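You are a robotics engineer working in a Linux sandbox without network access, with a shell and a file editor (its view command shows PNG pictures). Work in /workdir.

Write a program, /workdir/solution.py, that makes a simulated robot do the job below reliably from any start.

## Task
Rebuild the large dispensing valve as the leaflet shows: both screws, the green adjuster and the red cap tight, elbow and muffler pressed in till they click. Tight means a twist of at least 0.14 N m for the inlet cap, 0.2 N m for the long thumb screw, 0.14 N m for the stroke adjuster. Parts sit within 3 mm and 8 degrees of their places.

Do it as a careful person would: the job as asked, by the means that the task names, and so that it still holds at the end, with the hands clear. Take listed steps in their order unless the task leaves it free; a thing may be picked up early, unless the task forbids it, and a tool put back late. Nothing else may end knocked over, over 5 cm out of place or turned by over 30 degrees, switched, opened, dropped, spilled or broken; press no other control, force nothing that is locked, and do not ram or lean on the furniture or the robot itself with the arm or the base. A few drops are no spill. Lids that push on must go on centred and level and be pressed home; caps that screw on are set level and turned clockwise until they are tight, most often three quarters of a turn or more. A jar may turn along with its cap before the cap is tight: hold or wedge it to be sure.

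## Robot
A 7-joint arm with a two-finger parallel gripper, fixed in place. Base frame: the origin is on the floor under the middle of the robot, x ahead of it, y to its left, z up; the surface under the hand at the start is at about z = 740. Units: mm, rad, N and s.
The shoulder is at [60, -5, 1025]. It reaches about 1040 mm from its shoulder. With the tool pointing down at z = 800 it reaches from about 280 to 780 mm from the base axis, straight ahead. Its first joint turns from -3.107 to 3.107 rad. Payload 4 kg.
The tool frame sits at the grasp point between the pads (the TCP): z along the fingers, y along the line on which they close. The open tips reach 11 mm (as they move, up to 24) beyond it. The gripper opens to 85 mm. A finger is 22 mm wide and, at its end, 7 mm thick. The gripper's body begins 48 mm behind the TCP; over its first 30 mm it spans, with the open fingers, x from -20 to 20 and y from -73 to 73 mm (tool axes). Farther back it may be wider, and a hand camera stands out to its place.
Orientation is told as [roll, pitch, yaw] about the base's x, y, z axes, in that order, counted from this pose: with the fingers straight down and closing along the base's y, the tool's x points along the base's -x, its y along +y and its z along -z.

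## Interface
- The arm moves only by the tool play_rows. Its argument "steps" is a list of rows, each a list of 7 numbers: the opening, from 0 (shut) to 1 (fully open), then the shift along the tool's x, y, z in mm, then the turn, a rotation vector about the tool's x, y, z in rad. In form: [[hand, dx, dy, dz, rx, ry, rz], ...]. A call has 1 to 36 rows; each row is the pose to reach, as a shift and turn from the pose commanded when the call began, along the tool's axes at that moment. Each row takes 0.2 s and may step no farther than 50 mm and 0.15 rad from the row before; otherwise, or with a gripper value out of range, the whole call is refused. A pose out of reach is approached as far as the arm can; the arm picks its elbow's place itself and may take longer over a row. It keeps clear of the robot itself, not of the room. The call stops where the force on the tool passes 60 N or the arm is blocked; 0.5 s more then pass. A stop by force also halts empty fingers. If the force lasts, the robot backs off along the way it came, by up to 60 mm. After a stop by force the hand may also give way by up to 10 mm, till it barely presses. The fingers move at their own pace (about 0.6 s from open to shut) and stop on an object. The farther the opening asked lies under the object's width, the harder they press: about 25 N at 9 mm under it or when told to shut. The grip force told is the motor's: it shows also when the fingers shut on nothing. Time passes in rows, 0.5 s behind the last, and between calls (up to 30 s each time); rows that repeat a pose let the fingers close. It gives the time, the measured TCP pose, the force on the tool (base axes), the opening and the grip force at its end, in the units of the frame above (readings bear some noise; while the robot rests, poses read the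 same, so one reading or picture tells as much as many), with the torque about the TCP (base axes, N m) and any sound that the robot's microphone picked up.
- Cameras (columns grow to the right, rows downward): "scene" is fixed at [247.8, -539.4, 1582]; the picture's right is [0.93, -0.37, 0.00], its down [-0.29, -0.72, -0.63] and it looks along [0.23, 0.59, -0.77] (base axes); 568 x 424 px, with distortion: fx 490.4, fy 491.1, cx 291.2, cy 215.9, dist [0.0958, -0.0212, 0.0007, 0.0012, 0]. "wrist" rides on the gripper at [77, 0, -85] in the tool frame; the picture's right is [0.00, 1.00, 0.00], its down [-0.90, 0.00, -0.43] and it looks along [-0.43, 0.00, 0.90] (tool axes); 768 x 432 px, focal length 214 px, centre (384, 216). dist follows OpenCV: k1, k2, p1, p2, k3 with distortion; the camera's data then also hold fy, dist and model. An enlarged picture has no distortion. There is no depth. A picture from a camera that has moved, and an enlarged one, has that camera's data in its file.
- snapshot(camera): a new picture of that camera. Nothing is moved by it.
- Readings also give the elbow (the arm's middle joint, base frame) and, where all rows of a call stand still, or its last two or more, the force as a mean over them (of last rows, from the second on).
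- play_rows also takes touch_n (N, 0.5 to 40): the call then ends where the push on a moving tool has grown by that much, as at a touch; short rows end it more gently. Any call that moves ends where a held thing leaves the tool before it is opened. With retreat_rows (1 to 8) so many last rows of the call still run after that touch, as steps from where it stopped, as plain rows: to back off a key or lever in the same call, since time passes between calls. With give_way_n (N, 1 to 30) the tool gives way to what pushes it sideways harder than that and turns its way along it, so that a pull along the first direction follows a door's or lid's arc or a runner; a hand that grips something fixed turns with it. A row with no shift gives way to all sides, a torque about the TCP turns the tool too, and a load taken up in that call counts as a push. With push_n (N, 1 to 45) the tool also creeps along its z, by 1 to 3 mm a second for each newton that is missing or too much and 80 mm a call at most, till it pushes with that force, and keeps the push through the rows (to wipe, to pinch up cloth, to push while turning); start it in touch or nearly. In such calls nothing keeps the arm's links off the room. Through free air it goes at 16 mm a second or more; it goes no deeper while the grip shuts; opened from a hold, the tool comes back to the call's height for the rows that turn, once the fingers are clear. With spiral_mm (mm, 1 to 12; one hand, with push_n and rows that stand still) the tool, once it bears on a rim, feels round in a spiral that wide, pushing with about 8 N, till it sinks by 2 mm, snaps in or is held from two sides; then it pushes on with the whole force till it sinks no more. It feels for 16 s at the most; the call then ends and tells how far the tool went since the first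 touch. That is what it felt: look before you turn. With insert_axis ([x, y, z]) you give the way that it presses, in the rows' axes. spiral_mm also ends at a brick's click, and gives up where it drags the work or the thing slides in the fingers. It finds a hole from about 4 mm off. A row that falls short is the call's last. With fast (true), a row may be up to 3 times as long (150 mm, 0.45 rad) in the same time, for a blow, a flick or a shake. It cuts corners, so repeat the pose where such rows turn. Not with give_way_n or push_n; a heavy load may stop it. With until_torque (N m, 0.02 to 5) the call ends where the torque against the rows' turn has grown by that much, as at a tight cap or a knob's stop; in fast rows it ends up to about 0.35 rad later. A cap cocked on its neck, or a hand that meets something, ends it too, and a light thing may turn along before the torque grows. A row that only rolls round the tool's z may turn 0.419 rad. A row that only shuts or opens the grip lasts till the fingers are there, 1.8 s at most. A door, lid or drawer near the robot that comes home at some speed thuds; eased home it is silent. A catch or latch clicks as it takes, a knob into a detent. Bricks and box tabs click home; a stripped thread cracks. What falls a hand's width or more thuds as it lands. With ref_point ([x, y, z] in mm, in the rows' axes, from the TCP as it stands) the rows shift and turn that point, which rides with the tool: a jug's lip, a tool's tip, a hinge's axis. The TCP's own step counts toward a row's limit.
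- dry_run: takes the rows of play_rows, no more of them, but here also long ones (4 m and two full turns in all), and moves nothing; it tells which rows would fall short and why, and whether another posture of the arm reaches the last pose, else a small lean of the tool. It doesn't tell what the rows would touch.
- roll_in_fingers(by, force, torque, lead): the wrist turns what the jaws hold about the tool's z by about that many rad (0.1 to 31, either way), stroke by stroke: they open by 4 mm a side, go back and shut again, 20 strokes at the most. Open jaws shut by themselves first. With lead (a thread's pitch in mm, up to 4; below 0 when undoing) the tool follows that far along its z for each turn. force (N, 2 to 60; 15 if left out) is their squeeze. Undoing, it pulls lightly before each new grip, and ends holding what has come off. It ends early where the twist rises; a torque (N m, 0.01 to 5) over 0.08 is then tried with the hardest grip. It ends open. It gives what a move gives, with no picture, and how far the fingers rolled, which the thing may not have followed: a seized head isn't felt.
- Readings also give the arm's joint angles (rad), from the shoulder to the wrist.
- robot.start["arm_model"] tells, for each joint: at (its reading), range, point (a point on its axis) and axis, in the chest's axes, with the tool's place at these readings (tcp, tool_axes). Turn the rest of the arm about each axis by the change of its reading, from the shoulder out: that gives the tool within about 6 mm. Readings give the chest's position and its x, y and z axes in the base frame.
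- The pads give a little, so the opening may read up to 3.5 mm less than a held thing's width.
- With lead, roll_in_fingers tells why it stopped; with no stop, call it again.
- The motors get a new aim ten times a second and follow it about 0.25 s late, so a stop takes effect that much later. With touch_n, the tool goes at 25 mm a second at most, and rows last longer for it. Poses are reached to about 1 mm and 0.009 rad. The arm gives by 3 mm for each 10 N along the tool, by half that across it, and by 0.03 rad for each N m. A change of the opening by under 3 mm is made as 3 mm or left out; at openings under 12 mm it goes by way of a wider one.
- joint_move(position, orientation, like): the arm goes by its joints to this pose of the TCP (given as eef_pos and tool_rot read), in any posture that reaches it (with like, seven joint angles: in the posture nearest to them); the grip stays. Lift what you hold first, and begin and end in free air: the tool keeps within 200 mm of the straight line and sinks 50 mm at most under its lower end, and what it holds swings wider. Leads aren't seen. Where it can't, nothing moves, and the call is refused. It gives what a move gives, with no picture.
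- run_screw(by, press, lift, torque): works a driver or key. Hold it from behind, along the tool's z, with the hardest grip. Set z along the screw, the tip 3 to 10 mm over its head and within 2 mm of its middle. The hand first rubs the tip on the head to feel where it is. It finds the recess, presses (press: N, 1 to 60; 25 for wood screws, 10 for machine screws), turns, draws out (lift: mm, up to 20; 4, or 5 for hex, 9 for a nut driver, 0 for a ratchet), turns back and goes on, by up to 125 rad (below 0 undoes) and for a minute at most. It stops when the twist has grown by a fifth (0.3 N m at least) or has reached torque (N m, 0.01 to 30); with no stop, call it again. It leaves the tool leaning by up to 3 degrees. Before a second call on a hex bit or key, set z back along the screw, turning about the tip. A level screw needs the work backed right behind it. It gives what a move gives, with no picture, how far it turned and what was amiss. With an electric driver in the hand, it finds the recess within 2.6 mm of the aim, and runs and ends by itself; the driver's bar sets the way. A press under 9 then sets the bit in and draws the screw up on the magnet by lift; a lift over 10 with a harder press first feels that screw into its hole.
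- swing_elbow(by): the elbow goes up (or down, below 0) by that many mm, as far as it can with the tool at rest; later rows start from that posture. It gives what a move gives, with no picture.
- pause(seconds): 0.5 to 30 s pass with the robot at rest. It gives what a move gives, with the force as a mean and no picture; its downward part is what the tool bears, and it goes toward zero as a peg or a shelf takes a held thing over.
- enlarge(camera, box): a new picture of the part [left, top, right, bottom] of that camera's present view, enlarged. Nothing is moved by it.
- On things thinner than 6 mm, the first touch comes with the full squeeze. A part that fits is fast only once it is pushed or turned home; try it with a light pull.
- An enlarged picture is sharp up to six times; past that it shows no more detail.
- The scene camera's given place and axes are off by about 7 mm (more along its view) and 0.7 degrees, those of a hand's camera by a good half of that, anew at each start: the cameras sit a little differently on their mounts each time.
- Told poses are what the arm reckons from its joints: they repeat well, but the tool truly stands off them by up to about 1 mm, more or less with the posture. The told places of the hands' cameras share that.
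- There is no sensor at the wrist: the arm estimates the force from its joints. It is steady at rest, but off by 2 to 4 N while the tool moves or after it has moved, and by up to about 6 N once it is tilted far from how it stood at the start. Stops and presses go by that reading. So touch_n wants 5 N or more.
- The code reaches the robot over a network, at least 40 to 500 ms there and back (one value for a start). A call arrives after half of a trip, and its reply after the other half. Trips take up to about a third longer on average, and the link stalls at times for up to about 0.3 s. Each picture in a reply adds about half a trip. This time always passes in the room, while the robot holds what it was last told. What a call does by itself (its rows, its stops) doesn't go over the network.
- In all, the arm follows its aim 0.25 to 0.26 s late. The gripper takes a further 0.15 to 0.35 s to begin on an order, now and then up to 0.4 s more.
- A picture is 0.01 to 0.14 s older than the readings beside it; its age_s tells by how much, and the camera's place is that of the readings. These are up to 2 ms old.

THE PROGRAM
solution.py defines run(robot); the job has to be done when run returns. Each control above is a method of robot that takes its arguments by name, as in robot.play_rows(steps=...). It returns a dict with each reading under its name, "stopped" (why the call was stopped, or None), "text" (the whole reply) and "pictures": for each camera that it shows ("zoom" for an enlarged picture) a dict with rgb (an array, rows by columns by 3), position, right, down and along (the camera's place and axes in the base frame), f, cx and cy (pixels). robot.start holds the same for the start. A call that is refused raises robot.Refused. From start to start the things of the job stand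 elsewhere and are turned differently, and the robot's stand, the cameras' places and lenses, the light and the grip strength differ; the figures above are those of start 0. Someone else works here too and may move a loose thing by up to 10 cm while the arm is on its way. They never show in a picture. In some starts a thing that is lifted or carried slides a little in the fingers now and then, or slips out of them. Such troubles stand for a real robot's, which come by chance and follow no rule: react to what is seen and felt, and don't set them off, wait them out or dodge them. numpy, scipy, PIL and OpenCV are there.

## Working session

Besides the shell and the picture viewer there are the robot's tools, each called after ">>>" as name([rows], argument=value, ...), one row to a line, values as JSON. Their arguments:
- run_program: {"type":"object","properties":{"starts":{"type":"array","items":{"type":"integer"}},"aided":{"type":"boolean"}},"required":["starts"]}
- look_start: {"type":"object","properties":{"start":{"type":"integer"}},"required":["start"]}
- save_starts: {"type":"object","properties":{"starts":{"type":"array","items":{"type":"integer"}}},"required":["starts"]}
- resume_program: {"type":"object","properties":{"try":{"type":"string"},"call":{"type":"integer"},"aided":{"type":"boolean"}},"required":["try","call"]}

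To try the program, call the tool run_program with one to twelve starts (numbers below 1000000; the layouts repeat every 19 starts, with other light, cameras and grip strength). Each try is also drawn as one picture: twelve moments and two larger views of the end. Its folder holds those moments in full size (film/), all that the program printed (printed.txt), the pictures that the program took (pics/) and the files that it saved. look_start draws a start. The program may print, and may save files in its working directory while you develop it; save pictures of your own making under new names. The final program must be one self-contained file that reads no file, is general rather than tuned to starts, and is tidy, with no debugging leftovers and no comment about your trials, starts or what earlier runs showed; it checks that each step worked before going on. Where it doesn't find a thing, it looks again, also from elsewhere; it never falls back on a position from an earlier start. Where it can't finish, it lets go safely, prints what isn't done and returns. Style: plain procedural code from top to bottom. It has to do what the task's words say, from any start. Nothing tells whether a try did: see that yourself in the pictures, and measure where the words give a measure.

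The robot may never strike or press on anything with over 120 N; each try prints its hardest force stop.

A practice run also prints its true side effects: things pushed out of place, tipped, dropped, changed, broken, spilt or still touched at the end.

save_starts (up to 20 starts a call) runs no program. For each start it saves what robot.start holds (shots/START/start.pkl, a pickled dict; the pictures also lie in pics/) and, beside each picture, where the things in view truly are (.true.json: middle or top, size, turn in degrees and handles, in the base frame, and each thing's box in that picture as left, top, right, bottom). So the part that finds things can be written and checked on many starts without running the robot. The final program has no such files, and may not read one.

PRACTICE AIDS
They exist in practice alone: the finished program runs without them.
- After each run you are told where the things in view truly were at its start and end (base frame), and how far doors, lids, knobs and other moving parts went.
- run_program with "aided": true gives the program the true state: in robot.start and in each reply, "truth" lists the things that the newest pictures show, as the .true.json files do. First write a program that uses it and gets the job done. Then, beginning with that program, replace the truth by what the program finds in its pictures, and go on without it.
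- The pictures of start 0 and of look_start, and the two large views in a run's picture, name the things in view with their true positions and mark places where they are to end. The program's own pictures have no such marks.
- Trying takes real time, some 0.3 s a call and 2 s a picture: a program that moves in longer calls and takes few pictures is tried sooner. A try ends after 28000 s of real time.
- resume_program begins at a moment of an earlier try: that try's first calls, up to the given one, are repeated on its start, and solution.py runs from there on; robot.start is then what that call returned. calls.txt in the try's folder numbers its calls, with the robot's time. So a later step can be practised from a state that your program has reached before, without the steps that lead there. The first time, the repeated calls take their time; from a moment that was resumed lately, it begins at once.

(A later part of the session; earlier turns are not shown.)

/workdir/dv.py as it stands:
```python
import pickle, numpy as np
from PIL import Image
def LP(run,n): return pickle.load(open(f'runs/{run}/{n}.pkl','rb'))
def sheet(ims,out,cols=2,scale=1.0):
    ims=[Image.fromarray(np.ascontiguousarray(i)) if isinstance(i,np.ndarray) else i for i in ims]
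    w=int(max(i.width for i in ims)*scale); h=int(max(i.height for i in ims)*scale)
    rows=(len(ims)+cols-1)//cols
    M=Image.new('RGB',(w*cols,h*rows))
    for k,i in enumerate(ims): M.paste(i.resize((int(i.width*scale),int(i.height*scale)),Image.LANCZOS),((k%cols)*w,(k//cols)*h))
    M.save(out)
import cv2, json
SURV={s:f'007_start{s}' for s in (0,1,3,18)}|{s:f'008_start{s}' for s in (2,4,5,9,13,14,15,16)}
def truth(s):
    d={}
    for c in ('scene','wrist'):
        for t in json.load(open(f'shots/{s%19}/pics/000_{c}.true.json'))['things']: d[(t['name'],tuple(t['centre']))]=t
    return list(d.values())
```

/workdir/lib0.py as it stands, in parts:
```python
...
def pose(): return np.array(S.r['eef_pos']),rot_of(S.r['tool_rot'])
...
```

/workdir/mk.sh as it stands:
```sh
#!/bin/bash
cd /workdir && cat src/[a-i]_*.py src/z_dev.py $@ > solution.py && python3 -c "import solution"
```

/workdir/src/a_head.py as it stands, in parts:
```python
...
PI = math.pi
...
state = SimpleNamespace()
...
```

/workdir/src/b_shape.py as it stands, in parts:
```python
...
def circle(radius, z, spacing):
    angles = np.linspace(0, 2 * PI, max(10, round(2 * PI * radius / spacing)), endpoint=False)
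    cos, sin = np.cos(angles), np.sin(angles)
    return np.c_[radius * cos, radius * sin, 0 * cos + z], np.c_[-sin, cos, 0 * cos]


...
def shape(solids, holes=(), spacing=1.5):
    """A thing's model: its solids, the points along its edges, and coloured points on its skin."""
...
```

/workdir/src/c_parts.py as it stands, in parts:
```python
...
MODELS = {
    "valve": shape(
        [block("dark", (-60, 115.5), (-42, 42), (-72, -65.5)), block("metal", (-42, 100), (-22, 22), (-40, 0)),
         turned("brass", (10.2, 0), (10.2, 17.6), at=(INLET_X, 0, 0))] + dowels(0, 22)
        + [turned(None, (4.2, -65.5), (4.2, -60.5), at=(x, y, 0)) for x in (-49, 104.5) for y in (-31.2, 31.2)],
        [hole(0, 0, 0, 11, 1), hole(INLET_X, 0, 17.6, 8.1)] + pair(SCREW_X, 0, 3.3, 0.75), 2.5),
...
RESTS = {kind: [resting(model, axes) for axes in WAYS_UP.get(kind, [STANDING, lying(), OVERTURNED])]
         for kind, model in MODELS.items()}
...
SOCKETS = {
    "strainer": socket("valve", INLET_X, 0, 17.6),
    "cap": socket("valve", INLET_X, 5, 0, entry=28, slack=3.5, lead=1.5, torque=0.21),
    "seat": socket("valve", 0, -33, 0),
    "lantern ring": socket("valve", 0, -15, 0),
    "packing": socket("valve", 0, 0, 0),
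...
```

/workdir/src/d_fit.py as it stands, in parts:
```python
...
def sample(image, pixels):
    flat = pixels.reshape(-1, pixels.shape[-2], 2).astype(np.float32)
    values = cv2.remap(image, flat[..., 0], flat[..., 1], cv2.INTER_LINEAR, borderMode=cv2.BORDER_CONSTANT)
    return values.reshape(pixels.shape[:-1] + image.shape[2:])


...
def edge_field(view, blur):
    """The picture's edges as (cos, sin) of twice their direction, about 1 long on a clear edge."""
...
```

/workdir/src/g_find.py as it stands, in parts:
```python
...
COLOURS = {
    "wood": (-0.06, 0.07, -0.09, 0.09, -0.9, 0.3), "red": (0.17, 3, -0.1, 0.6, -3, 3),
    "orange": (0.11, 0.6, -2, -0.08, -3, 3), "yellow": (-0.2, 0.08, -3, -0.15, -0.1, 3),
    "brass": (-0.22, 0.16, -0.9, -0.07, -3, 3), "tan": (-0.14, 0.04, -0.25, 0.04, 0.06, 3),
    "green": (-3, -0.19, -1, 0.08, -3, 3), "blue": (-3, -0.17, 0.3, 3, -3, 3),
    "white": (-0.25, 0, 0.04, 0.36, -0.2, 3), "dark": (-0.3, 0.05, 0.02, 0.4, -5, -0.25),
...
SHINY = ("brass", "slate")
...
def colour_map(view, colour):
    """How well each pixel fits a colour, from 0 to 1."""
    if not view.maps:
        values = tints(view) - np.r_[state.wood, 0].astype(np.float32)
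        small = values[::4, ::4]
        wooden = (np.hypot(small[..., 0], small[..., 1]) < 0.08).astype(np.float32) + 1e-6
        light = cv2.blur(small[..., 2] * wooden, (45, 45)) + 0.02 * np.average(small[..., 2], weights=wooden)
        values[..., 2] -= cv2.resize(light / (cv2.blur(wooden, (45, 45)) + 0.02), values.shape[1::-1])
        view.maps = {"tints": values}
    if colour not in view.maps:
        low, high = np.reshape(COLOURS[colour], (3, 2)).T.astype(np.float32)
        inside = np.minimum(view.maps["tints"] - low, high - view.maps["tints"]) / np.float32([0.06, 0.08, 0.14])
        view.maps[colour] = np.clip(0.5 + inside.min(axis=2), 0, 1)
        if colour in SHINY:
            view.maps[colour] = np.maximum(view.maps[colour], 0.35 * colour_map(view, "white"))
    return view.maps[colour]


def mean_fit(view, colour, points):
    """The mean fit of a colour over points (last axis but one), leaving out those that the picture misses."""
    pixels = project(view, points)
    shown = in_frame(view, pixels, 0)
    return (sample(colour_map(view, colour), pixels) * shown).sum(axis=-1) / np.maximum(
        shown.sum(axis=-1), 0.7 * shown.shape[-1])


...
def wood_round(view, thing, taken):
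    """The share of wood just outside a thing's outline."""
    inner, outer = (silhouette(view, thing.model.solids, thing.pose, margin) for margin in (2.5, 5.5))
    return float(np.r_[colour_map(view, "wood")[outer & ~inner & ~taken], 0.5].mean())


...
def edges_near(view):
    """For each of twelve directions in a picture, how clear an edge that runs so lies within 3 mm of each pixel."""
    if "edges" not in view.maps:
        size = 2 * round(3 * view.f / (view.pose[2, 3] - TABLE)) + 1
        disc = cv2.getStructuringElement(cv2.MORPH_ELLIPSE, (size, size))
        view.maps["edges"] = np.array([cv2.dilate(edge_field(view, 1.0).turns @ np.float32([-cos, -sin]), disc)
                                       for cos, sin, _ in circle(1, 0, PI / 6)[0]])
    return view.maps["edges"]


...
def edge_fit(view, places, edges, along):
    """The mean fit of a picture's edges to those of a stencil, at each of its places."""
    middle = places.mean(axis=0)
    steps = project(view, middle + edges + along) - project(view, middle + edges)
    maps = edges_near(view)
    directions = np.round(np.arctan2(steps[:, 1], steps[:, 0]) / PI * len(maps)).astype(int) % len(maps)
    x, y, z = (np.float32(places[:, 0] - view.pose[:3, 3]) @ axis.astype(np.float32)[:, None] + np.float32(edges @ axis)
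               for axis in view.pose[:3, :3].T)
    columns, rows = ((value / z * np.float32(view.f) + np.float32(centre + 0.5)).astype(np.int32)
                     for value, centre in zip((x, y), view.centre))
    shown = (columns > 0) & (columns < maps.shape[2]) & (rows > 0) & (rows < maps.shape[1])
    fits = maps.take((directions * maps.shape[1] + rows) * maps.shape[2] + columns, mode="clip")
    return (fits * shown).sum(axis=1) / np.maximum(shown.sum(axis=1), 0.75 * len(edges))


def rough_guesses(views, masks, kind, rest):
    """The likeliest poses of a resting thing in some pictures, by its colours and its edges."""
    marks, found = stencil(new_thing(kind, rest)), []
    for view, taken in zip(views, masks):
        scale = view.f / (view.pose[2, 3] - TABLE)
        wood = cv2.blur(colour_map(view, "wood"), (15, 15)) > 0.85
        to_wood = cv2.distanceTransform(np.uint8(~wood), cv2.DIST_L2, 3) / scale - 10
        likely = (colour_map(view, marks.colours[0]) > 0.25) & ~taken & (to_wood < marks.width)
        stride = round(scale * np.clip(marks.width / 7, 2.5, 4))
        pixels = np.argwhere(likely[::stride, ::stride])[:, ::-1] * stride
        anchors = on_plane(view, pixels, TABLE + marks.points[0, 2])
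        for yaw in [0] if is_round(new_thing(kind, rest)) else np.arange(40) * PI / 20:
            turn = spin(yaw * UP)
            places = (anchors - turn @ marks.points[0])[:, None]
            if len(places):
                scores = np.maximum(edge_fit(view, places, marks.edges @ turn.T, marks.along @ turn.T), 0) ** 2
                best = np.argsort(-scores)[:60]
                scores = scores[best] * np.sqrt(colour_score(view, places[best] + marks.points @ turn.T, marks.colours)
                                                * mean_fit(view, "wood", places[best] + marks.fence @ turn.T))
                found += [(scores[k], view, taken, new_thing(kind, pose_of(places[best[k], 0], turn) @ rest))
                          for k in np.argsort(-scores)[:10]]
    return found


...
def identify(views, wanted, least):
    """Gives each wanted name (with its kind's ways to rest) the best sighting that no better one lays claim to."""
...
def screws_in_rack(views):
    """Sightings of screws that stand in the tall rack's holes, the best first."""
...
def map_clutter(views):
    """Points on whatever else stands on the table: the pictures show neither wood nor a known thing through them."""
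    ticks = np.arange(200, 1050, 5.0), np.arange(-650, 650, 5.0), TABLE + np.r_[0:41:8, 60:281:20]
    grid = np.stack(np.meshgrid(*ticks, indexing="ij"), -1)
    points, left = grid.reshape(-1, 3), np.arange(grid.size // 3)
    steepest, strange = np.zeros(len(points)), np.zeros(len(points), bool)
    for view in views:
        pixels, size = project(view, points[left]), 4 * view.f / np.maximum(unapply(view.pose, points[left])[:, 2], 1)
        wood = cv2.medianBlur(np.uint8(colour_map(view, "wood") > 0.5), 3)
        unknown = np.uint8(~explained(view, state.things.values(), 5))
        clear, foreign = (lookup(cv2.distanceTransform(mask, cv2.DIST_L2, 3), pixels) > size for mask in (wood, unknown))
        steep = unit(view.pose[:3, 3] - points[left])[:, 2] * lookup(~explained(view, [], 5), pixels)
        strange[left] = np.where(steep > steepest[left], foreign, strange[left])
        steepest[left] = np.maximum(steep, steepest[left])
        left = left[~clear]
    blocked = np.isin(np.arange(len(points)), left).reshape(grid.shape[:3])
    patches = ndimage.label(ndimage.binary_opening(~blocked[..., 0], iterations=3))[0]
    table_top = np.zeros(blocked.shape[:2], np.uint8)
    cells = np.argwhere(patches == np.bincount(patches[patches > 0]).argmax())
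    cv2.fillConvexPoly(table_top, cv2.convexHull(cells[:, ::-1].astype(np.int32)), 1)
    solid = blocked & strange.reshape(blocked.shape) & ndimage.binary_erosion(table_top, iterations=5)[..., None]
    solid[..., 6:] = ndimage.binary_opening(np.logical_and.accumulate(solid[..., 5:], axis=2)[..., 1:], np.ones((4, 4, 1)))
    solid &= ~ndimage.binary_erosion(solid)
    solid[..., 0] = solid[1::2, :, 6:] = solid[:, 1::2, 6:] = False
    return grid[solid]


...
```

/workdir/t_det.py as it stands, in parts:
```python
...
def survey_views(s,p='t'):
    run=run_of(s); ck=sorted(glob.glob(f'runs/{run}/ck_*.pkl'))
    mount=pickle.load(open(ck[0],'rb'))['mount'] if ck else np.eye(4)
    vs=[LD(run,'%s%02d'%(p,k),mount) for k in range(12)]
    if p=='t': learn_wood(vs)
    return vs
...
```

```bash
cd /workdir; cat src/h_handle.py src/i_job.py src/z_dev.py
```

```text
# ---------------------------------------------------------------- planning grasps

def grasp_spec(width, height, x=0.0, turns=None, lean=0.0, squeeze=10.0):
    """Where a part is held, the turns that leave it in its place (None: any), and how far the hand may lean there."""
    return SimpleNamespace(width=width, point=np.array([x, 0, height]), turns=turns, lean=lean, squeeze=squeeze)


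GRASPS = {
    "strainer": grasp_spec(14.3, 25), "cap": grasp_spec(28, 19), "seat": grasp_spec(21, 16),
    "lantern ring": grasp_spec(21, 13.5), "packing": grasp_spec(21, 10), "plate": grasp_spec(44, 9, turns=(0, PI)),
    "cylinder": grasp_spec(44, 30, turns=(0, PI)), "buffer ring": grasp_spec(28, 11, squeeze=3),
    "piston": grasp_spec(14, 84.5, lean=0.95), "spring": grasp_spec(19.7, 20), "cup": grasp_spec(25.2, 9),
    "cover": grasp_spec(44, 12, x=-18, turns=(0,)), "screw": grasp_spec(24.8, 112.5, lean=0.95),
    "adjuster": grasp_spec(28.2, 45, lean=0.95), "elbow": grasp_spec(25.4, 28, x=6.2, turns=(0,), lean=0.95),
    "muffler": grasp_spec(17.1, 35, lean=0.95),
}
PAD_DEPTH = 6.0


def tips_height(tool, width):
    return lowest(fingers(width).solids, tool)


def grasp_at(thing, yaw, tilt):
    """The tool's pose that holds a thing at its grasp point, or as near over it as the table allows."""
    spec = GRASPS[thing.kind]
    tool = tool_pose((0, 0, 0), yaw, tilt)
    tool[:3, 3] = apply(thing.pose, spec.point) - (tip_reach(spec.width) - PAD_DEPTH) * tool[:3, 2]
    return raised(tool, max(0.0, TABLE + 2 - tips_height(tool, spec.width)))


def closing_yaws(thing):
    """The yaws at which the fingers can close on a thing."""
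    if thing.kind == "elbow":
        across = thing.pose[:3, 0]
    elif GRASPS[thing.kind].turns:
        across = thing.pose[:3, 1]
    elif abs(thing.pose[2, 2]) < 0.9:
        across = np.cross(thing.pose[:3, 2], UP)
    else:
        return PI / 2 + np.arange(20) * PI / 10
    return heading(across) + np.array([-PI / 2, PI / 2])


def open_width(thing, tool, points):
    """The widest handy opening for a grasp, and the room that it leaves."""
    width = GRASPS[thing.kind].width
    for spare in (24, 16, 10):
        room = min(hand_room(raised(tool, rise), width + spare, points) for rise in (0, 25, 55))
        if room > 5:
            break
    return width + spare, room


def grasps(thing, points):
    """The ways to take a thing, each with a cost for leaning and for lack of room."""
    points, found = points[np.linalg.norm(points[:, :2] - thing.pose[:2, 3], axis=1) < 380], []
    yaws = closing_yaws(thing)
    for yaw in yaws:
        for tilt in (0, 0.2, -0.2, 0.35, -0.35, 0.5, -0.5, 0.65, -0.65, 0.8, -0.8):
            tool = grasp_at(thing, yaw, tilt)
            if reachable(tool) and reachable(raised(tool, 55)):
                opening, room = open_width(thing, tool, points)
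                if room > 1:
                    failures = sum(apart(tool, other)[0] < 20 and apart(tool, other)[1] < 0.5 for other in state.failed)
                    found.append(SimpleNamespace(tool=tool, opening=opening, grip=np.linalg.inv(tool) @ thing.pose,
                                                 cost=abs(tilt) + 3 / room + 0.08 * abs(roll_of(tool) - PI) + failures))
                    if len(yaws) > 2 and thing.pose[2, 2] > 0:
                        break
    return sorted(found, key=lambda grasp: grasp.cost)


def release_pose(kind, grip, goal, mouth):
    """The tool's pose that brings a held thing to its goal, or as near as the fingers may come to the mouth."""
    tool = goal @ np.linalg.inv(grip)
    return raised(tool, max(0.0, mouth + 2.5 - tips_height(tool, GRASPS[kind].width)))


def plan_insertion(kind, options, place, points, turns):
    """The cheapest pair of a grasp and a pose of the hand that puts a thing into a socket, or None."""
    host, spec, plans = state.things[place.host], GRASPS[kind], []
    for grasp in options:
        goal = host.pose @ place.pose
        tool = goal @ np.linalg.inv(grasp.grip)
        if abs(tilt_of(tool)) > spec.lean + 0.05 or abs(tool[2, 1]) > 0.1:
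            continue
        for turn in turns or PI / 2 + np.arange(8) * PI / 4 - yaw_of(tool):
            spot = turned_about(goal, goal[:3, 3], turn)
            low = release_pose(kind, grasp.grip, spot, host.pose[2, 3] + place.mouth)
            high = raised(spot, place.rise) @ np.linalg.inv(grasp.grip)
            if reachable(low) and reachable(high):
                cost = grasp.cost + 1.2 * abs(tilt_of(low)) + 0.2 * abs(wrap(yaw_of(low) - PI / 2))
                plans.append(SimpleNamespace(grasp=grasp, cost=cost, low=low, high=high, place=place,
                                             spot=np.linalg.inv(host.pose) @ spot))
    for plan in sorted(plans, key=lambda plan: plan.cost):
        if min(hand_room(tool, spec.width + 8, points) for tool in (plan.low, plan.high)) > 1.5:
            return plan
    return None


def plan_next(thing, place, points):
    """A plan that takes a thing into its socket or, failing that, stands a lying elbow in a rack."""
    options = grasps(thing, points)
    plan = plan_insertion(thing.kind, options, place, points, GRASPS[thing.kind].turns)
    if plan is None and thing.kind == "elbow" and thing.pose[2, 2] < 0.9:
        holes = [socket("tall rack", x, 31, 44) for x in (-62, 0, 62)] + [socket("low rack", 0, 6, 19)]
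        plans = [plan_insertion("elbow", options, hole_, points, None) for hole_ in holes if hole_.host in state.things]
        plans = [plan for plan in plans if plan and reachable(tool_pose(plan.high[:3, 3] + 60 * UP, PI))]
        plan = min(plans, key=lambda plan: plan.cost, default=None)
    return plan


def free_spots(points, near):
    """Some roomy places on the table that are easy to reach, the best first."""
    grid = np.stack(np.meshgrid(np.arange(300, 680, 15.0), np.arange(-330, 331, 15.0)), -1).reshape(-1, 2)
    radius = np.linalg.norm(grid - SHOULDER[:2], axis=1)
    room = np.minimum(spatial.cKDTree(points[:, :2]).query(grid)[0], 110)
    worth = room - 0.15 * np.abs(radius - 480) - 0.03 * np.linalg.norm(grid - near[:2], axis=1)
    spots = []
    for index in np.argsort(-worth):
        if all(np.linalg.norm(grid[index] - spot) > 70 for spot in spots) and len(spots) < 4:
            spots.append(grid[index])
    return spots


def plan_rest(thing, place, points):
    """A plan that sets a thing down elsewhere on the table, or another way up, so that it can go on from there."""
    options = grasps(thing, points)
    rests = [rest for rest in RESTS[thing.kind] if rest[2, 2] > thing.pose[2, 2] - 0.3]
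    for spot in free_spots(points, thing.pose[:3, 3]):
        plans = []
        for grasp in options[:12]:
            for rest in rests:
                across = (rest @ np.linalg.inv(grasp.grip))[:3, 1]
                if GRASPS[thing.kind].turns is None:
                    rest = rest @ pose_of(axes=spin(UP * (PI / 2 - heading(grasp.grip[1, :3]))))
                    across = (rest @ np.linalg.inv(grasp.grip))[:3, 1]
                for roll in np.arange(1, 8) * PI / 4:
                    turn = bearing(spot) + roll + PI / 2 - heading(across)
                    goal = pose_of(np.r_[spot, TABLE], spin(turn * UP)) @ rest
                    low = goal @ np.linalg.inv(grasp.grip)
                    if abs(across[2]) < 0.3 and abs(tilt_of(low)) < 0.95 and reachable(low):
                        plans.append(SimpleNamespace(grasp=grasp, low=low, goal=goal, place=None, cost=grasp.cost
                                                     - 3 * rest[2, 2] + abs(tilt_of(low)) + 0.1 * abs(roll - PI)))
        for plan in sorted(plans, key=lambda plan: plan.cost)[:16]:
            moved = new_thing(thing.kind, plan.goal)
            if (hand_room(plan.low, GRASPS[thing.kind].width + 8, points) > 5
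                    and room_round(thing.model.solids, plan.goal, points) > 10
                    and (thing.pose[2, 2] < -0.9 or plan_next(moved, place, points))):
                return plan
    return None


# ---------------------------------------------------------------- picking up and setting down

def refit(view, thing):
    """Fits a resting thing to a close picture, near where it is thought to be; tells whether it is there."""
    covers = covers_round(view, thing)
    pose = fit_resting(view, thing, 12, 0.12, covers)
    edges, colours = likeness(view, thing.model, pose, covers)
    shot(view, "refit " + thing.kind, (thing.model, pose))
    note("refit", thing.kind, "e", edges, "c", colours, "moved", pose[:3, 3] - thing.pose[:3, 3])
    if edges * math.sqrt(colours) < 0.17:
        return False
    thing.pose = pose
    return True


def still_held():
    """Whether the fingers still hold their load; a lost load is thought to lie under the hand."""
    thing = state.things[state.held]
    if not -4.5 < state.reply["gripper_width"] - GRASPS[thing.kind].width < 3:
        note("LOST", state.held, state.reply["gripper_width"], state.reply["stopped"], state.reply.get("heard"))
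        thing.pose = pose_of(np.r_[tool_now()[:2, 3] - middle_of(thing)[:2], 0]) @ thing.pose
        state.held = None
        set_opening(state.reply["gripper_width"] + 10)
    return state.held is not None


def pick(name, grasp):
    """Looks at a thing from over it, takes it and lifts it; tells whether it is in the hand."""
    thing = state.things[name]
    spec = GRASPS[thing.kind]
    state.opening = grasp.opening
    depth = hull_of(thing)[:, 2].max() - tips_height(grasp.tool, spec.width)
    hover = within_reach(raised(grasp.tool, depth + 35))
    if not travel(hover) or not refit(look(hull_of(thing), 18), thing):
        return False
    yaw = min(closing_yaws(thing), key=lambda yaw: abs(wrap(yaw - yaw_of(grasp.tool))))
    tool = grasp_at(thing, yaw, tilt_of(grasp.tool))
    play(straight(state.aim, raised(tool, depth + 10), 15))
    if not glide(tool, 5, touch_n=12) and tool_now()[2, 3] > tool[2, 3] + 2:
        note("STOPPED on the way down", state.reply["stopped"], tool_now()[:3, 3] - tool[:3, 3], force_now())
        glide(hover)
        return False
    set_opening(spec.width - spec.squeeze)
    note("closed", name, state.reply["gripper_width"], "off", tool_now()[:3, 3] - tool[:3, 3], force_now())
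    state.held, state.grip = name, np.linalg.inv(tool_now()) @ thing.pose
    state.grip[:3, 3] -= [0, apply(state.grip, spec.point)[1], 0]
    if still_held():
        glide(raised(state.aim, 55 if thing.kind == "screw" else 30), 15)
    return state.held is not None and still_held()


def let_go(pose):
    """Opens the fingers and lifts them off a thing that is left at a pose."""
    thing = state.things[state.held]
    thing.pose, state.held = pose, None
    set_opening(GRASPS[thing.kind].width + 8)
    glide(raised(state.aim, max(10.0, hull_of(thing)[:, 2].max() + 15 - tips_height(state.aim, 0))), 15)


def measure_grip(view):
    """Fits the held thing to a picture, both as it was taken and as it would hang after a slide."""
    thing, tool = state.things[state.held], tool_now()
    taken = tool @ state.grip
    frame = pose_of(apply(taken, GRASPS[thing.kind].point), tool[:3, :3])
    steady = refine([view], thing.model, taken, (0.6, 0.3, 0.2, 0.004, 0.01, 0.004), frame, (8, 6, 4, 3, 2), view.covers)[0]
    swung = [moved_by(taken, np.array([0, 0, 0, 0, angle, 0]), frame) for angle in np.linspace(-0.3, 0.3, 13)]
    slid = search(view, thing.model, swung, 9, view.covers, np.array([UP, 0.1 * tool[:3, 1]]))[0]
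    slid = refine([view], thing.model, slid, (1, 0.3, 1, 0.004, 0.05, 0.004), frame, (8, 6, 4, 3, 2), view.covers)[0]
    fits = [likeness(view, thing.model, pose, view.covers)[0] for pose in (steady, slid)]
    change = lambda pose: np.r_[unapply(frame, apply(pose, GRASPS[thing.kind].point)), Rotation.from_matrix(tool[:3, :3].T @ pose[:3, :3] @ taken[:3, :3].T @ tool[:3, :3]).as_rotvec()[1]]
    note("grip", thing.kind, np.array(fits), change(steady), change(slid), "SLID" * bool(fits[1] > 1.25 * fits[0]))
    state.grip = np.linalg.inv(tool) @ (slid if fits[1] > 1.25 * fits[0] else steady)


def set_down(goal):
    """Sets the held thing down at a pose where it can rest."""
    thing = state.things[state.held]
    travel(raised(goal @ np.linalg.inv(state.grip), 55 if thing.kind == "screw" else 20))
    if still_held():
        low = release_pose(thing.kind, state.grip, raised(goal, -0.5), TABLE - 1)
        glide(low, 2.5, touch_n=6)
        note("set down", tool_now()[:3, 3] - low[:3, 3], force_now())
        let_go(goal)


def feel_for_hole():
    """Presses the held thing down in a widening spiral till it sinks no more."""
    rows = [[state.opening / FULLY_OPEN, 0, 0, 0, 0, 0, 0]] * 3
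    state.reply = state.robot.play_rows(steps=rows, push_n=10, spiral_mm=4, insert_axis=(-state.aim[2, :3]).tolist())
    state.aim = tool_now()
    note("SPIRAL", state.reply["stopped"], state.reply["text"].split("chest axes")[1][50:])


def insert(plan):
    """Carries the held thing over its socket, aims by a picture of both and lowers it; tells whether it went in."""
    thing, place = state.things[state.held], plan.place
    host = state.things[place.host]

    def over(host_pose):
        return raised(host_pose @ plan.spot, place.rise) @ np.linalg.inv(state.grip)

    for _ in range(2):
        arrived = travel(over(host.pose))
        if not still_held() or not arrived:
            return False
        mouth = apply(host.pose, [place.pose[0, 3], 0, place.mouth])
        view = look(np.vstack([apply(tool_now() @ state.grip, thing.model.hull), mouth + CORNERS * [20, 20, 0]]), 12)
        measure_grip(view)
        covers = covers_round(view, host) + [(thing.model, tool_now() @ state.grip)]
        host_pose, match = refine([view], host.model, host.pose, (0.5, 0.5, 0.05, 0.001, 0.001, 0.002), covers=covers)
        shot(view, "insert " + state.held, (thing.model, tool_now() @ state.grip), (host.model, host_pose))
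        low = release_pose(thing.kind, state.grip, host_pose @ plan.spot, host_pose[2, 3] + place.mouth)
        wanted = max(low[2, 3], (host_pose @ plan.spot @ np.linalg.inv(state.grip))[2, 3] + place.slack)
        glide(over(host_pose), 5)
        glide(raised(state.aim, 4 - HOVER), 5)
        note("host", match, host_pose[:3, 3] - host.pose[:3, 3], "aim error", tool_now()[:3, 3] - state.aim[:3, 3])
        glide(low, 2.5, touch_n=10)
        note("lowered", state.held, "short", tool_now()[2, 3] - wanted, "off", tool_now()[:2, 3] - low[:2, 3], force_now(), state.reply.get("heard"))
        if still_held() and tool_now()[2, 3] > wanted + 2:
            feel_for_hole()
            note("after spiral short", tool_now()[2, 3] - wanted, "off", tool_now()[:2, 3] - low[:2, 3], force_now())
        if not state.held or not still_held():
            return False
        if tool_now()[2, 3] < wanted + 3.5:
            return True
        glide(raised(state.aim, over(host_pose)[2, 3] - state.aim[2, 3]), 8)
    return False


# ---------------------------------------------------------------- the job

def height_in_place(name):
    """How far above its expected pose a part is seen in the valve; None where it isn't seen from any side."""
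    thing, place = state.things[name], SOCKETS[name]
    host, hull = state.things[place.host], hull_of(thing)
    mouth = apply(host.pose, [place.pose[0, 3], 0, place.mouth])
    sunk = hull[:, 2].max() < mouth[2] + 5
    points = np.vstack([hull[hull[:, 2] > min(mouth[2], hull[:, 2].max() - 1)], mouth + CORNERS * [25, 25, 0]])
    heights = []
    for yaw in (PI / 2, PI, 3 * PI / 2):
        view = look_from(points, yaw, 0.3 if sunk else 0.6, 200, 10)
        host_pose = refine([view], host.model, host.pose, (0.5, 0.5, 0.05, 1e-4, 1e-4, 0.002),
                           covers=covers_round(view, host))[0]
        covers, expected = covers_round(view, thing), host_pose @ np.linalg.inv(host.pose) @ thing.pose
        pose = search(view, thing.model, [raised(expected, rise) for rise in np.arange(-2, 13, 2)], 0.7, covers)[0]
        pose = refine([view], thing.model, pose, (0.3, 0.3, 2, 1e-4, 1e-4, 0.02), covers=covers)[0]
        edges, colours = likeness(view, thing.model, pose, covers)
        shot(view, "check " + name, (thing.model, pose), (host.model, host_pose))
        note("check", name, "e", edges, "c", colours, "off", pose[:3, 3] - expected[:3, 3], wrap(heading(pose[:3, 0]) - heading(expected[:3, 0])))
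        if edges * math.sqrt(colours) > 0.15:
            heights.append(pose[2, 3] - expected[2, 3])
            if heights[-1] < SEATED:
                break
    return min(heights, default=None)


def press(name, force):
    """Presses on a part's top with the shut fingertips; tells whether it was heard to click."""
    thing = state.things[name]
    tool = tool_pose(np.r_[thing.pose[:2, 3], hull_of(thing)[:, 2].max() + tip_reach(0)], PI / 2)
    state.opening = 0.0
    if not travel(raised(tool, 25)):
        return False
    glide(raised(tool, 5))
    glide(raised(tool, -14), 1.2, touch_n=force)
    heard = state.reply.get("heard")
    note("press", name, tool_now()[:3, 3] - tool[:3, 3], force_now(), state.reply["stopped"], heard)
    glide(raised(tool, 30))
    return heard is not None and "snap" in heard


def tighten(name):
    """Takes a standing part from above and turns it in; tells whether it came to its torque twice running."""
    thing, place = state.things[name], SOCKETS[name]
    tool = grasp_at(thing, 3 * PI / 2, 0.0)
    state.opening = GRASPS[thing.kind].width + 12
    if not travel(raised(tool, 35)) or not glide(tool, 5, touch_n=12):
        return False
    stops = 0
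    for _ in range(7):
        state.reply = state.robot.roll_in_fingers(by=31, force=15, torque=place.torque, lead=place.lead)
        state.aim = tool_now()
        note("roll", name, state.reply["stopped"], state.reply.get("fingers rolled"), state.reply.get("strokes"), state.aim[:3, 3] - tool[:3, 3], state.reply.get("heard"))
        stops = stops + 1 if "torque" in (state.reply["stopped"] or "") else 0
        if stops == 2:
            break
    glide(raised(state.aim, 35))
    return stops == 2


def bring(name):
    """Takes a part from the table into its socket, by way of another resting place where the hand needs one."""
    place, state.failed = SOCKETS[name], []
    lost = name not in state.things
    for _ in range(9):
        if lost:
            look_for(name)
        thing, points = state.things[name], obstacles(name)
        plan = plan_next(thing, place, points) or plan_rest(thing, place, points)
        if plan is None:
            raise Unfinished(f"the hand finds no way to take the {name}")
        note("plan", name, "pick", yaw_of(plan.grasp.tool), tilt_of(plan.grasp.tool), plan.grasp.opening, "put", plan.place and plan.place.host, plan.low[:3, 3], yaw_of(plan.low), tilt_of(plan.low))
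        lost = not pick(name, plan.grasp)
        if lost:
            state.failed.append(plan.grasp.tool)
        elif plan.place is None:
            set_down(plan.goal)
        elif not insert(plan):
            lost = True
            if state.held:
                set_down(thing.pose)
        elif plan.place is not place:
            let_go(state.things[plan.place.host].pose @ plan.spot)
        else:
            let_go(raised(state.things[place.host].pose @ place.pose, place.slack))
            height = height_in_place(name)
            if height is not None:
                return height
            lost = True
    raise Unfinished(f"the {name} didn't get into its place")


def install(name):
    """Puts a part in, makes it fast where it has a thread or a catch, and checks that it sits in its place."""
    place = SOCKETS[name]
    height = bring(name)
    if height > SEATED:
        press(name, 12)
        height = height_in_place(name)
    if height is None or height > SEATED:
        raise Unfinished(f"the {name} doesn't sit in its place")
    if FAST and place.lead: state.done.append(name); return
    if place.lead and not (tighten(name) or tighten(name)):
        raise Unfinished(f"the {name} doesn't get tight")
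    if place.slack and not place.lead and not (press(name, 24) or press(name, 38)):
        raise Unfinished(f"the {name} doesn't click home")
    if place.slack:
        state.things[name].pose = raised(state.things[name].pose, -place.slack)
        height = height_in_place(name)
        if height is None or height > SEATED:
            raise Unfinished(f"the {name} hasn't gone all the way in")
    state.done.append(name)


def begin(robot):
    picture = robot.start["pictures"]["wrist"]
    state.robot, state.reply = robot, robot.start
    state.aim, state.opening, state.mount = tool_now(), FULLY_OPEN, np.eye(4)
    state.camera = np.linalg.inv(state.aim) @ view_of(picture).told
    state.focal, state.frame = picture["f"], np.array(picture["rgb"].shape[1::-1], float)
    state.things, state.clutter, state.done, state.failed = {}, np.zeros((0, 3)), [], []
    state.held, state.grip = None, None


def withdraw():
    """Puts back whatever is still in the hand, and takes the hand up and away from the work."""
    if state.held:
        set_down(state.things[state.held].pose)
    travel(tool_pose((380, 0, LOOKOUT + 30), PI))


def run(robot):
    begin(robot) if RESUME is None else resume(robot)
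    try:
        for shift in (0, 1, -1):
            if "valve" not in state.things:
                take_stock(shift)
        if "valve" not in state.things:
            raise Unfinished("the valve can't be found")
        for name in SOCKETS:
            checkpoint()
            if name in state.done: continue
            if name == STOP: break
            install(name)
    except (Unfinished, robot.Refused) as reason:
        print(f"Stopped: {reason}. Not done: {', '.join(name for name in SOCKETS if name not in state.done)}.")
    withdraw()
    summary()


# ---- dev only
import pickle, os, time, json
NM = {'carbide seat':'seat','lantern ring':'lantern ring','stem packing':'packing','isolator plate':'plate','air cylinder':'cylinder','buffer ring':'buffer ring','closing spring':'spring','spring cup':'cup','cylinder cover':'cover','inlet strainer':'strainer','needle piston':'piston','inlet cap':'cap','long thumb screw':'screw','stroke adjuster':'adjuster','air elbow':'elbow','exhaust muffler':'muffler'}
def _fmt(a):
    if isinstance(a, np.ndarray):
        if a.shape == (4, 4):
            return '<%s %s>' % (np.round(a[:3, 3], 2).tolist(), np.round(Rotation.from_matrix(a[:3, :3]).as_rotvec(), 4).tolist())
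        return str(np.round(a, 3 if np.abs(a).max(initial=0) < 0.2 else 2).tolist())
    if isinstance(a, (float, np.floating)): return '%.2f' % a
    return str(a)
_log = []
def note(*args):
    line = ' '.join(['[%4.0f]' % state.reply['time_s'], *map(_fmt, args)])
    if any(w in line for w in ('LOST', 'SLID', 'SPIRAL', 'STOPPED', 'found again', 'travel cut', 'stock')): _log.append(line[:150])
    with open('log.txt', 'a') as f: f.write(line + '\n')
def summary():
    print('\n'.join(_log[:12])); print('done', len(state.done))
def resume(robot):
    state.robot, state.reply = robot, robot.start
    restore(RESUME)
FAST, STOP, RESUME = True, "strainer", None
_shots = [0]
def shot(view, name, *placed):
    im = view.rgb.copy()
    for (model, pose), col in zip(placed, [(255, 0, 255), (0, 255, 0), (0, 255, 255), (255, 128, 0)] * 9):
        px = seen_edges(view, model, pose, getattr(view, 'covers', ()))[1]
        for u, v in px: cv2.circle(im, (int(round(u * 16)), int(round(v * 16))), 14, col, -1, cv2.LINE_AA, 4)
    _shots[0] += 1
    tag = 'o%03d_%s' % (_shots[0], name.replace(' ', '_'))
    cv2.imwrite(tag + '.jpg', im[..., ::-1])
    pickle.dump(dict(rgb=view.rgb, pose=view.pose, told=view.told, f=view.f, centre=view.centre, tool=tool_now(), width=state.reply['gripper_width'],
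                     placed=[p for _, p in placed], truth=state.reply.get('truth'), things={k: (t.kind, t.pose) for k, t in state.things.items()}, held=state.held, grip=state.grip, wood=getattr(state, 'wood', None)), open(tag + '.pkl', 'wb'))
def checkpoint():
    d = {k: v for k, v in vars(state).items() if k not in ('robot', 'reply', 'things')}
    d['things'] = {k: {a: b for a, b in vars(t).items() if a != 'model'} for k, t in state.things.items()}
    pickle.dump(d, open('ck_%05d.pkl' % round(state.reply['time_s']), 'wb'))
    note('checkpoint', len(state.done))
def restore(path):
    d = pickle.load(open(path, 'rb'))
    vars(state).update(d)
    state.things = {k: SimpleNamespace(model=MODELS[t['kind']], **t) for k, t in d['things'].items()}
def peek(name):
    t = state.things[name]
    view = look(apply(t.pose, t.model.hull), 25)
    shot(view, 'peek ' + name, (t.model, t.pose))
def seed_from_truth():
    for name, (kind, pose) in pickle.load(open('/workdir/seeds.pkl', 'rb'))[SEED].items():
        state.things[name] = SimpleNamespace(kind=kind, model=MODELS[kind], pose=pose)
SEED = 0
def dump(view, tag):
    pickle.dump(dict(rgb=view.rgb, pose=view.pose, told=view.told, f=view.f, centre=view.centre, tool=view.covers[0][1], width=state.reply['gripper_width'], placed=[]), open('o_' + tag + '.pkl', 'wb'))
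```

```bash
cd /workdir; for s in 29 31 34; do echo == $s; ls runs/020_start$s | head -40 | tr '\n' ' '; tail -5 runs/020_start$s/log.txt 2>/dev/null | cut -c1-200; tail -5 runs/020_start$s/printed.txt; done; dmesg 2>/dev/null | tail -20; cat t_plan.py t_id.py t_cl.py dl.py
```

```text
== 29
pics printed.txt solution.py == 31
calls.txt ck_00132.pkl film film.png log.txt o001_cal.jpg o001_cal.pkl o002_cal.jpg o002_cal.pkl o003_cal.jpg o003_cal.pkl o004_cal.jpg o004_cal.pkl o005_cal.jpg o005_cal.pkl o006_cal.jpg o006_cal.pkl o_t00.pkl o_t01.pkl o_t02.pkl o_t03.pkl o_t04.pkl o_t05.pkl o_t06.pkl o_t07.pkl o_t08.pkl o_t09.pkl o_t10.pkl o_t11.pkl o_w00.pkl o_w01.pkl o_w02.pkl o_w03.pkl o_w04.pkl o_w05.pkl o_w06.pkl o_w07.pkl o_w08.pkl o_w09.pkl o_w10.pkl [ 128] cal 0.66 <[565.44, -71.18, 813.51] [-0.006, 0.0066, 1.5723]>
[ 132] cal 0.70 <[565.18, -71.13, 812.92] [-0.0024, 0.0032, 1.5721]>
[ 132] mount <[3.06, -1.2, 0.44] [0.002, 0.0, 0.0015]> valve <[568.2, -70.07, 812.0] [0.0, 0.0, 1.5704]> 6
[ 132] stock {'piston': 0.28, 'first screw': 0.23} missing ['second screw']
[ 132] checkpoint 0
[ 132] stock {'piston': 0.28, 'first screw': 0.23} missing ['second screw']
done 0
== 34
calls.txt film film.png log.txt o001_cal.jpg o001_cal.pkl o002_cal.jpg o002_cal.pkl pics printed.txt solution.py [  60] cal 0.44 <[623.36, 74.9, 813.1] [-0.0054, -0.0055, 1.5654]>
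[  62] cal 0.48 <[623.56, 76.43, 813.82] [-0.0088, -0.0064, 1.5661]>
from dl import *
import time
def load_room(a):
    if os.path.exists('v/room_%s.pkl'%a):
        T,C=pickle.load(open('v/room_%s.pkl'%a,'rb')); state.things={k:new_thing(*v) for k,v in T.items()}; state.clutter=C
    else: restore(sorted(glob.glob('runs/*_start%s/ck_*.pkl'%a),key=lambda f:(-int(f[5:8]),f))[0])
if __name__=='__main__':
  for a in sys.argv[1].split(','):
    load_room(a); out=[]; t0=time.time()
    for name,place in SOCKETS.items():
        txt=''
        for k in range(4):
            th=state.things[name]; pts=obstacles(name)
            plan=plan_next(th,place,pts) or plan_rest(th,place,pts)
            if plan is None: txt+=' NONE'; break
            tl=tilt_of(plan.grasp.tool)
            if plan.place is None: th.pose=plan.goal; txt+=' rest(%.2f)'%tl
            elif plan.place is not place: th.pose=state.things[plan.place.host].pose@plan.spot; txt+=' rack(%.2f)'%tl
            else:
                if abs(tl)>0.01 and th.pose[2,2]>.9 or abs(tilt_of(plan.low))>0.95 or txt: txt+=' in(%.2f,%.2f)'%(tl,tilt_of(plan.low))
                break
        th.pose=state.things[place.host].pose@place.pose
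        if txt: out.append(name+txt)
    print(a,'%.0fs'%(time.time()-t0),'; '.join(out),flush=True)
from t_true import *
for s in map(int,sys.argv[1].split(',')):
    vs=survey_views(s); T=true_places(s); state.things={}; t0=time.time()
    for group in (['valve'],['tall rack','low rack','cover','cylinder','plate'],[k for k in MODELS if k!='screw']):
        identify(vs,{k:rests_of(k) for k in group if k not in state.things},0.1)
    out=[]
    for k in MODELS:
        if k=='screw': continue
        g=state.things.get(k)
        if g is None: out.append(k+' MISSING'); continue
        ok='?' if k not in T else '' if min(np.linalg.norm(middle_of(g)[:2]-c) for c in T[k])<22 else 'WRONG'
        if ok or g.score<0.36: out.append('%s%s %.2f%s'%(ok,k,g.score,np.round(middle_of(g)[:2]) if ok else '(e%.2f c%.2f w%.2f)'%g.parts))
    print(s,'%.0fs'%(time.time()-t0),'; '.join(out),flush=True)
    pickle.dump({k:(t.kind,t.pose) for k,t in state.things.items()},open('v/id_%d.pkl'%s,'wb'))
from t_true import *
ims=[]
for s in map(int,sys.argv[1].split(',')):
    vs=survey_views(s); ws=survey_views(s,'w')
    state.things={k:new_thing(*v) for k,v in pickle.load(open('v/id_%d.pkl'%s,'rb')).items()}
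    S=screws_in_rack(vs); T=true_places(s)
    print(s,[(round(t.score,2),np.round(t.pose[:2,3],1).tolist()) for t in S],end=' ')
    state.things['first screw'],state.things['second screw']=S[:2]
    t0=time.time(); C=map_clutter(vs+ws); print('%.1fs'%(time.time()-t0),len(C))
    pickle.dump(({k:(t.kind,t.pose) for k,t in state.things.items()},C),open('v/room_%d.pkl'%s,'wb'))
    im=np.full((450,700,3),40,np.uint8); px=lambda p:(int(350-p[1]/2),int(550-p[0]/2))
    for t in state.things.values():
        for p in hull_of(t)[::3]: cv2.circle(im,px(p),1,(120,120,120),-1)
    for p in C[np.argsort(C[:,2])]:
        col=cv2.applyColorMap(np.uint8([[40+215*np.sqrt((p[2]-740)/300)]]),cv2.COLORMAP_JET)[0,0,::-1]
        cv2.circle(im,px(p),1,col.tolist(),-1)
    cv2.putText(im,str(s),(5,20),0,0.7,(255,255,255)); ims.append(im)
sheet(ims,'v/o.png',3,0.75)
import importlib, sys, glob
from dv import *
exec(open('solution.py').read(),globals())
state.reply={'time_s':0,'gripper_width':85}; state.held=None; state.failed=[]; state.done=[]; note=lambda *a:None
def LV(run,pat):
    f=sorted(glob.glob(f'runs/{run}/o*{pat}*.pkl'))[0]; d=pickle.load(open(f,'rb'))
    return SimpleNamespace(rgb=d['rgb'],pose=d['pose'],told=d['told'],f=d['f'],centre=d['centre'],fields={},maps=None,covers=[(fingers(d['width']),d['tool'])],tool=d['tool'],placed=d['placed'])
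def overlay(view,model,pose,im=None,col=(255,0,255),k=1):
    if im is None: im=cv2.resize(view.rgb,None,fx=k,fy=k,interpolation=cv2.INTER_CUBIC)
    _,px,_=seen_edges(view,model,pose)
    for u,v in (px+.5)*k-.5: cv2.circle(im,(int(round(u*16)),int(round(v*16))),12,col,-1,cv2.LINE_AA,4)
    return im
def LD(run,tag,mount=None):
    d=pickle.load(open(f'runs/{run}/o_{tag}.pkl','rb'))
    return SimpleNamespace(rgb=d['rgb'],pose=d['told']@(np.eye(4) if mount is None else mount),told=d['told'],f=d['f'],centre=d['centre'],fields={},maps=None,covers=[(fingers(d['width']),d['tool'])],tool=d['tool'])
def true_things(s):
    d={}
    for n in (s%19,s%19+19):
      for c in ('scene','wrist'):
        for t in json.load(open(f'shots/{n}/pics/000_{c}.true.json'))['things']:
            if t['name'] in NM:
                k=NM[t['name']]
                if k=='screw':
                    if all(np.linalg.norm(np.array(t['centre'])-x['centre'])>10 for x in d.get(k,[])): d.setdefault(k,[]).append(t)
                else: d[k]=[t]
    return d
```

```bash
cd /workdir; cat t_true.py; cat dv.py; cat > t_mem.py <<'E'
from t_true import *
import resource
rss=lambda:resource.getrusage(resource.RUSAGE_SELF).ru_maxrss//1024
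print('base',rss())
s=31; vs=survey_views(s); ws=survey_views(s,'w'); print(vs[0].rgb.shape,ws[0].rgb.shape,rss()); state.things={}; t0=time.time()
identify(vs,{'valve':RESTS['valve']},0.2); print('valve',rss(),time.time()-t0)
C=map_clutter(vs+ws); print('clutter',rss(),time.time()-t0)
for names in (["tall rack", "low rack", "cover", "cylinder", "plate"], [name for name in SOCKETS if name in MODELS]):
    identify(vs, {name: RESTS[name][:2 if name == "elbow" else 1] for name in names}, 0.15); print(rss(),time.time()-t0)
print([(round(t.score,2),t.pose[:2,3].round(1)) for t in screws_in_rack(vs)])
C=map_clutter(vs+ws); print('clutter',rss(),time.time()-t0)
E
python3 t_mem.py
```

```text
from t_det import *
def full_views(vs,th):
    h=hull_of(th)[::7]; out=[]
    for v in vs:
        px=project(v,h); f=in_frame(v,px).mean()
        if f>0.85 and (explained(v,[],1)[tuple(np.clip(px[:,::-1].astype(int),0,[431,767]).T)]).mean()<0.1: out.append(v)
    return out
def true_poses(s):
    fn='v/true_%d.pkl'%(s%19)
    if os.path.exists(fn): return pickle.load(open(fn,'rb'))
    vs=survey_views(s); T=true_places(s); P={}
    for kind,cs in T.items():
        if kind=='screw': continue
        best=None
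        for rest in rests_of(kind):
            th=new_thing(kind,rest)
            yaws=[0] if is_round(th) else [PI/2] if kind in('valve','low rack','tall rack') else np.arange(60)*PI/30
            for v in full_views(vs,new_thing('cap',pose_of(np.r_[cs[0],750]))):
                poses=[pose_of(np.r_[cs[0],740],spin(y*UP))@rest for y in yaws]
                p,sc=search(v,th.model,poses,9,v.covers)
                t=new_thing(kind,p); t.pose=fit_resting(v,t,2,0.05,v.covers)
                e,c=likeness(v,t.model,t.pose,v.covers)
                if best is None or e*c**.5>best[0]: best=(e*c**.5,t.pose)
        if best: P[kind]=best[1]
    pickle.dump(P,open(fn,'wb')); return P
if __name__=='__main__':
    for s in map(int,sys.argv[1].split(',')): print(s,len(true_poses(s)))
import pickle, numpy as np
from PIL import Image
def LP(run,n): return pickle.load(open(f'runs/{run}/{n}.pkl','rb'))
def sheet(ims,out,cols=2,scale=1.0):
    ims=[Image.fromarray(np.ascontiguousarray(i)) if isinstance(i,np.ndarray) else i for i in ims]
    w=int(max(i.width for i in ims)*scale); h=int(max(i.height for i in ims)*scale)
    rows=(len(ims)+cols-1)//cols
    M=Image.new('RGB',(w*cols,h*rows))
    for k,i in enumerate(ims): M.paste(i.resize((int(i.width*scale),int(i.height*scale)),Image.LANCZOS),((k%cols)*w,(k//cols)*h))
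    M.save(out)
import cv2, json
SURV={s:f'007_start{s}' for s in (0,1,3,18)}|{s:f'008_start{s}' for s in (2,4,5,9,13,14,15,16)}
def truth(s):
    d={}
    for c in ('scene','wrist'):
        for t in json.load(open(f'shots/{s%19}/pics/000_{c}.true.json'))['things']: d[(t['name'],tuple(t['centre']))]=t
    return list(d.values())
base 102
(432, 768, 3) (432, 768, 3) 124
valve 561 6.200981140136719
clutter 705 10.249621152877808
705 21.145159482955933
754 30.382548570632935
[(0.23, array([ 668.3, -249.2])), (0.16, array([ 668.5, -312.4])), (0.05, array([ 670. , -375.5]))]
clutter 887 34.189470052719116
```

```bash
cd /workdir; cp -r src src_bak1; python3 - <<'E'
import re
p='src/g_find.py'; s=open(p).read()
s=s.replace('''"""How well each pixel fits a colour, from 0 to 1."""''','''"""How well each pixel fits a colour, in per cent."""''')
s=s.replace('''view.maps = {"tints": values}''','''view.maps = {"tints": np.int16(1000 * values)}''')
s=s.replace('''        low, high = np.reshape(COLOURS[colour], (3, 2)).T.astype(np.float32)
        inside = np.minimum(view.maps["tints"] - low, high - view.maps["tints"]) / np.float32([0.06, 0.08, 0.14])
        view.maps[colour] = np.clip(0.5 + inside.min(axis=2), 0, 1)
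        if colour in SHINY:
            view.maps[colour] = np.maximum(view.maps[colour], 0.35 * colour_map(view, "white"))
''','''        low, high = np.float32(1000 * np.reshape(COLOURS[colour], (3, 2)).T)
        inside = np.minimum(view.maps["tints"] - low, high - view.maps["tints"]) / np.float32([0.6, 0.8, 1.4])
        view.maps[colour] = np.uint8(np.clip(50 + np.minimum.reduce(cv2.split(inside)), 0, 100))
        if colour in SHINY:
            view.maps[colour] = np.maximum(view.maps[colour], colour_map(view, "white") // 3)
''')
s=s.replace('''    return (sample(colour_map(view, colour), pixels) * shown).sum(axis=-1) / np.maximum(
        shown.sum(axis=-1), 0.7 * shown.shape[-1])''','''    return (sample(colour_map(view, colour), pixels) / 100 * shown).sum(axis=-1) / np.maximum(
        shown.sum(axis=-1), 0.7 * shown.shape[-1])''')
s=s.replace('''np.r_[colour_map(view, "wood")[outer & ~inner & ~taken], 0.5].mean())''','''np.r_[colour_map(view, "wood")[outer & ~inner & ~taken] / 100, 0.5].mean())''')
s=s.replace('''        view.maps["edges"] = np.array([cv2.dilate(edge_field(view, 1.0).turns @ np.float32([-cos, -sin]), disc)
                                       for cos, sin, _ in circle(1, 0, PI / 6)[0]])''','''        view.maps["edges"] = np.array([np.int8(cv2.dilate(edge_field(view, 1.0).turns @ np.float32([cos, sin]), disc))
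                                       for cos, sin, _ in -100 * circle(1, 0, PI / 6)[0]])''')
s=s.replace('''    return (fits * shown).sum(axis=1) / np.maximum(shown.sum(axis=1), 0.75 * len(edges))''','''    return (fits * shown).sum(axis=1) / np.maximum(shown.sum(axis=1), 0.75 * len(edges)) / 100''')
s=s.replace('''(15, 15)) > 0.85''','''(15, 15)) > 85''').replace('''marks.colours[0]) > 0.25)''','''marks.colours[0]) > 25)''')
s=s.replace('''np.uint8(colour_map(view, "wood") > 0.5), 3)''','''np.uint8(colour_map(view, "wood") > 50), 3)''')
s=s.replace('''    points, left = grid.reshape(-1, 3), np.arange(grid.size // 3)
    steepest, strange = np.zeros(len(points)), np.zeros(len(points), bool)
    for view in views:
        pixels, size''','''    points, left = grid.reshape(-1, 3), np.arange(grid.size // 3)
    steepest, strange = np.zeros(len(points)), np.zeros(len(points), bool)
    for view in views:
        pixels, size''')
open(p,'w').write(s)
E
grep -n "def map_clutter" -A26 src/g_find.py >/dev/null; ./mk.sh; python3 t_mem.py; cat t_det.py | head -40
```

```text
base 102
(432, 768, 3) (432, 768, 3) 124
valve 330 5.091993093490601
clutter 448 8.862344741821289
448 18.88205313682556
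448 27.3657808303833
[(0.23, array([ 668.3, -249.2])), (0.16, array([ 668.5, -312.4])), (0.05, array([ 670. , -375.5]))]
clutter 521 31.16519331932068
from dl import *
import time
def run_of(s): return sorted(r for r in glob.glob('runs/*_start%d'%s) if os.path.exists(r+'/o_t11.pkl'))[-1][5:]
def survey_views(s,p='t'):
    run=run_of(s); ck=sorted(glob.glob(f'runs/{run}/ck_*.pkl'))
    mount=pickle.load(open(ck[0],'rb'))['mount'] if ck else np.eye(4)
    vs=[LD(run,'%s%02d'%(p,k),mount) for k in range(12)]
    if p=='t': learn_wood(vs)
    return vs
MUF={1:(587,371),3:(514,248),4:(668,369),5:(439,77),7:(678,156),9:(519,-10)}
def true_places(s):
    d={k:[np.array(t['centre'][:2]) for t in v] for k,v in true_things(s).items()}
    if s%19 in MUF: d['muffler']=[np.array(MUF[s%19])]
    sc=np.mean(d['screw'],0)
    d['tall rack']=[sc]; d['valve']=[sc+[-100,258]]; d['low rack']=[sc+[0,500]]
    return d
def rests_of(kind): return RESTS[kind] if kind=='elbow' else RESTS[kind][:1]
if __name__=='__main__':
  for s in map(int,sys.argv[1].split(',')):
    vs=survey_views(s); T=true_places(s); print('start',s,state.wood)
    masks=[explained(v,[],1) for v in vs]
    for kind in sys.argv[2].split(',') if len(sys.argv)>2 else [k for k in MODELS if k!='screw']:
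        t0=time.time()
        G=sightings(vs,masks,kind,rests_of(kind))
        ok=lambda g:'?' if kind not in T else '+' if min(np.linalg.norm(middle_of(g)[:2]-c) for c in T[kind])<22 else '-'
        out=[]
        for sign in '+?-':
            for g in [g for g in G if ok(g)==sign][:1+(sign=='?')]:
                out.append('%s%.2f(r%.2f e%.2f c%.2f w%.2f)'%(sign,g.score,g.rough,*g.parts))
        print('  %-12s %.1fs'%(kind,time.time()-t0),*out)
```

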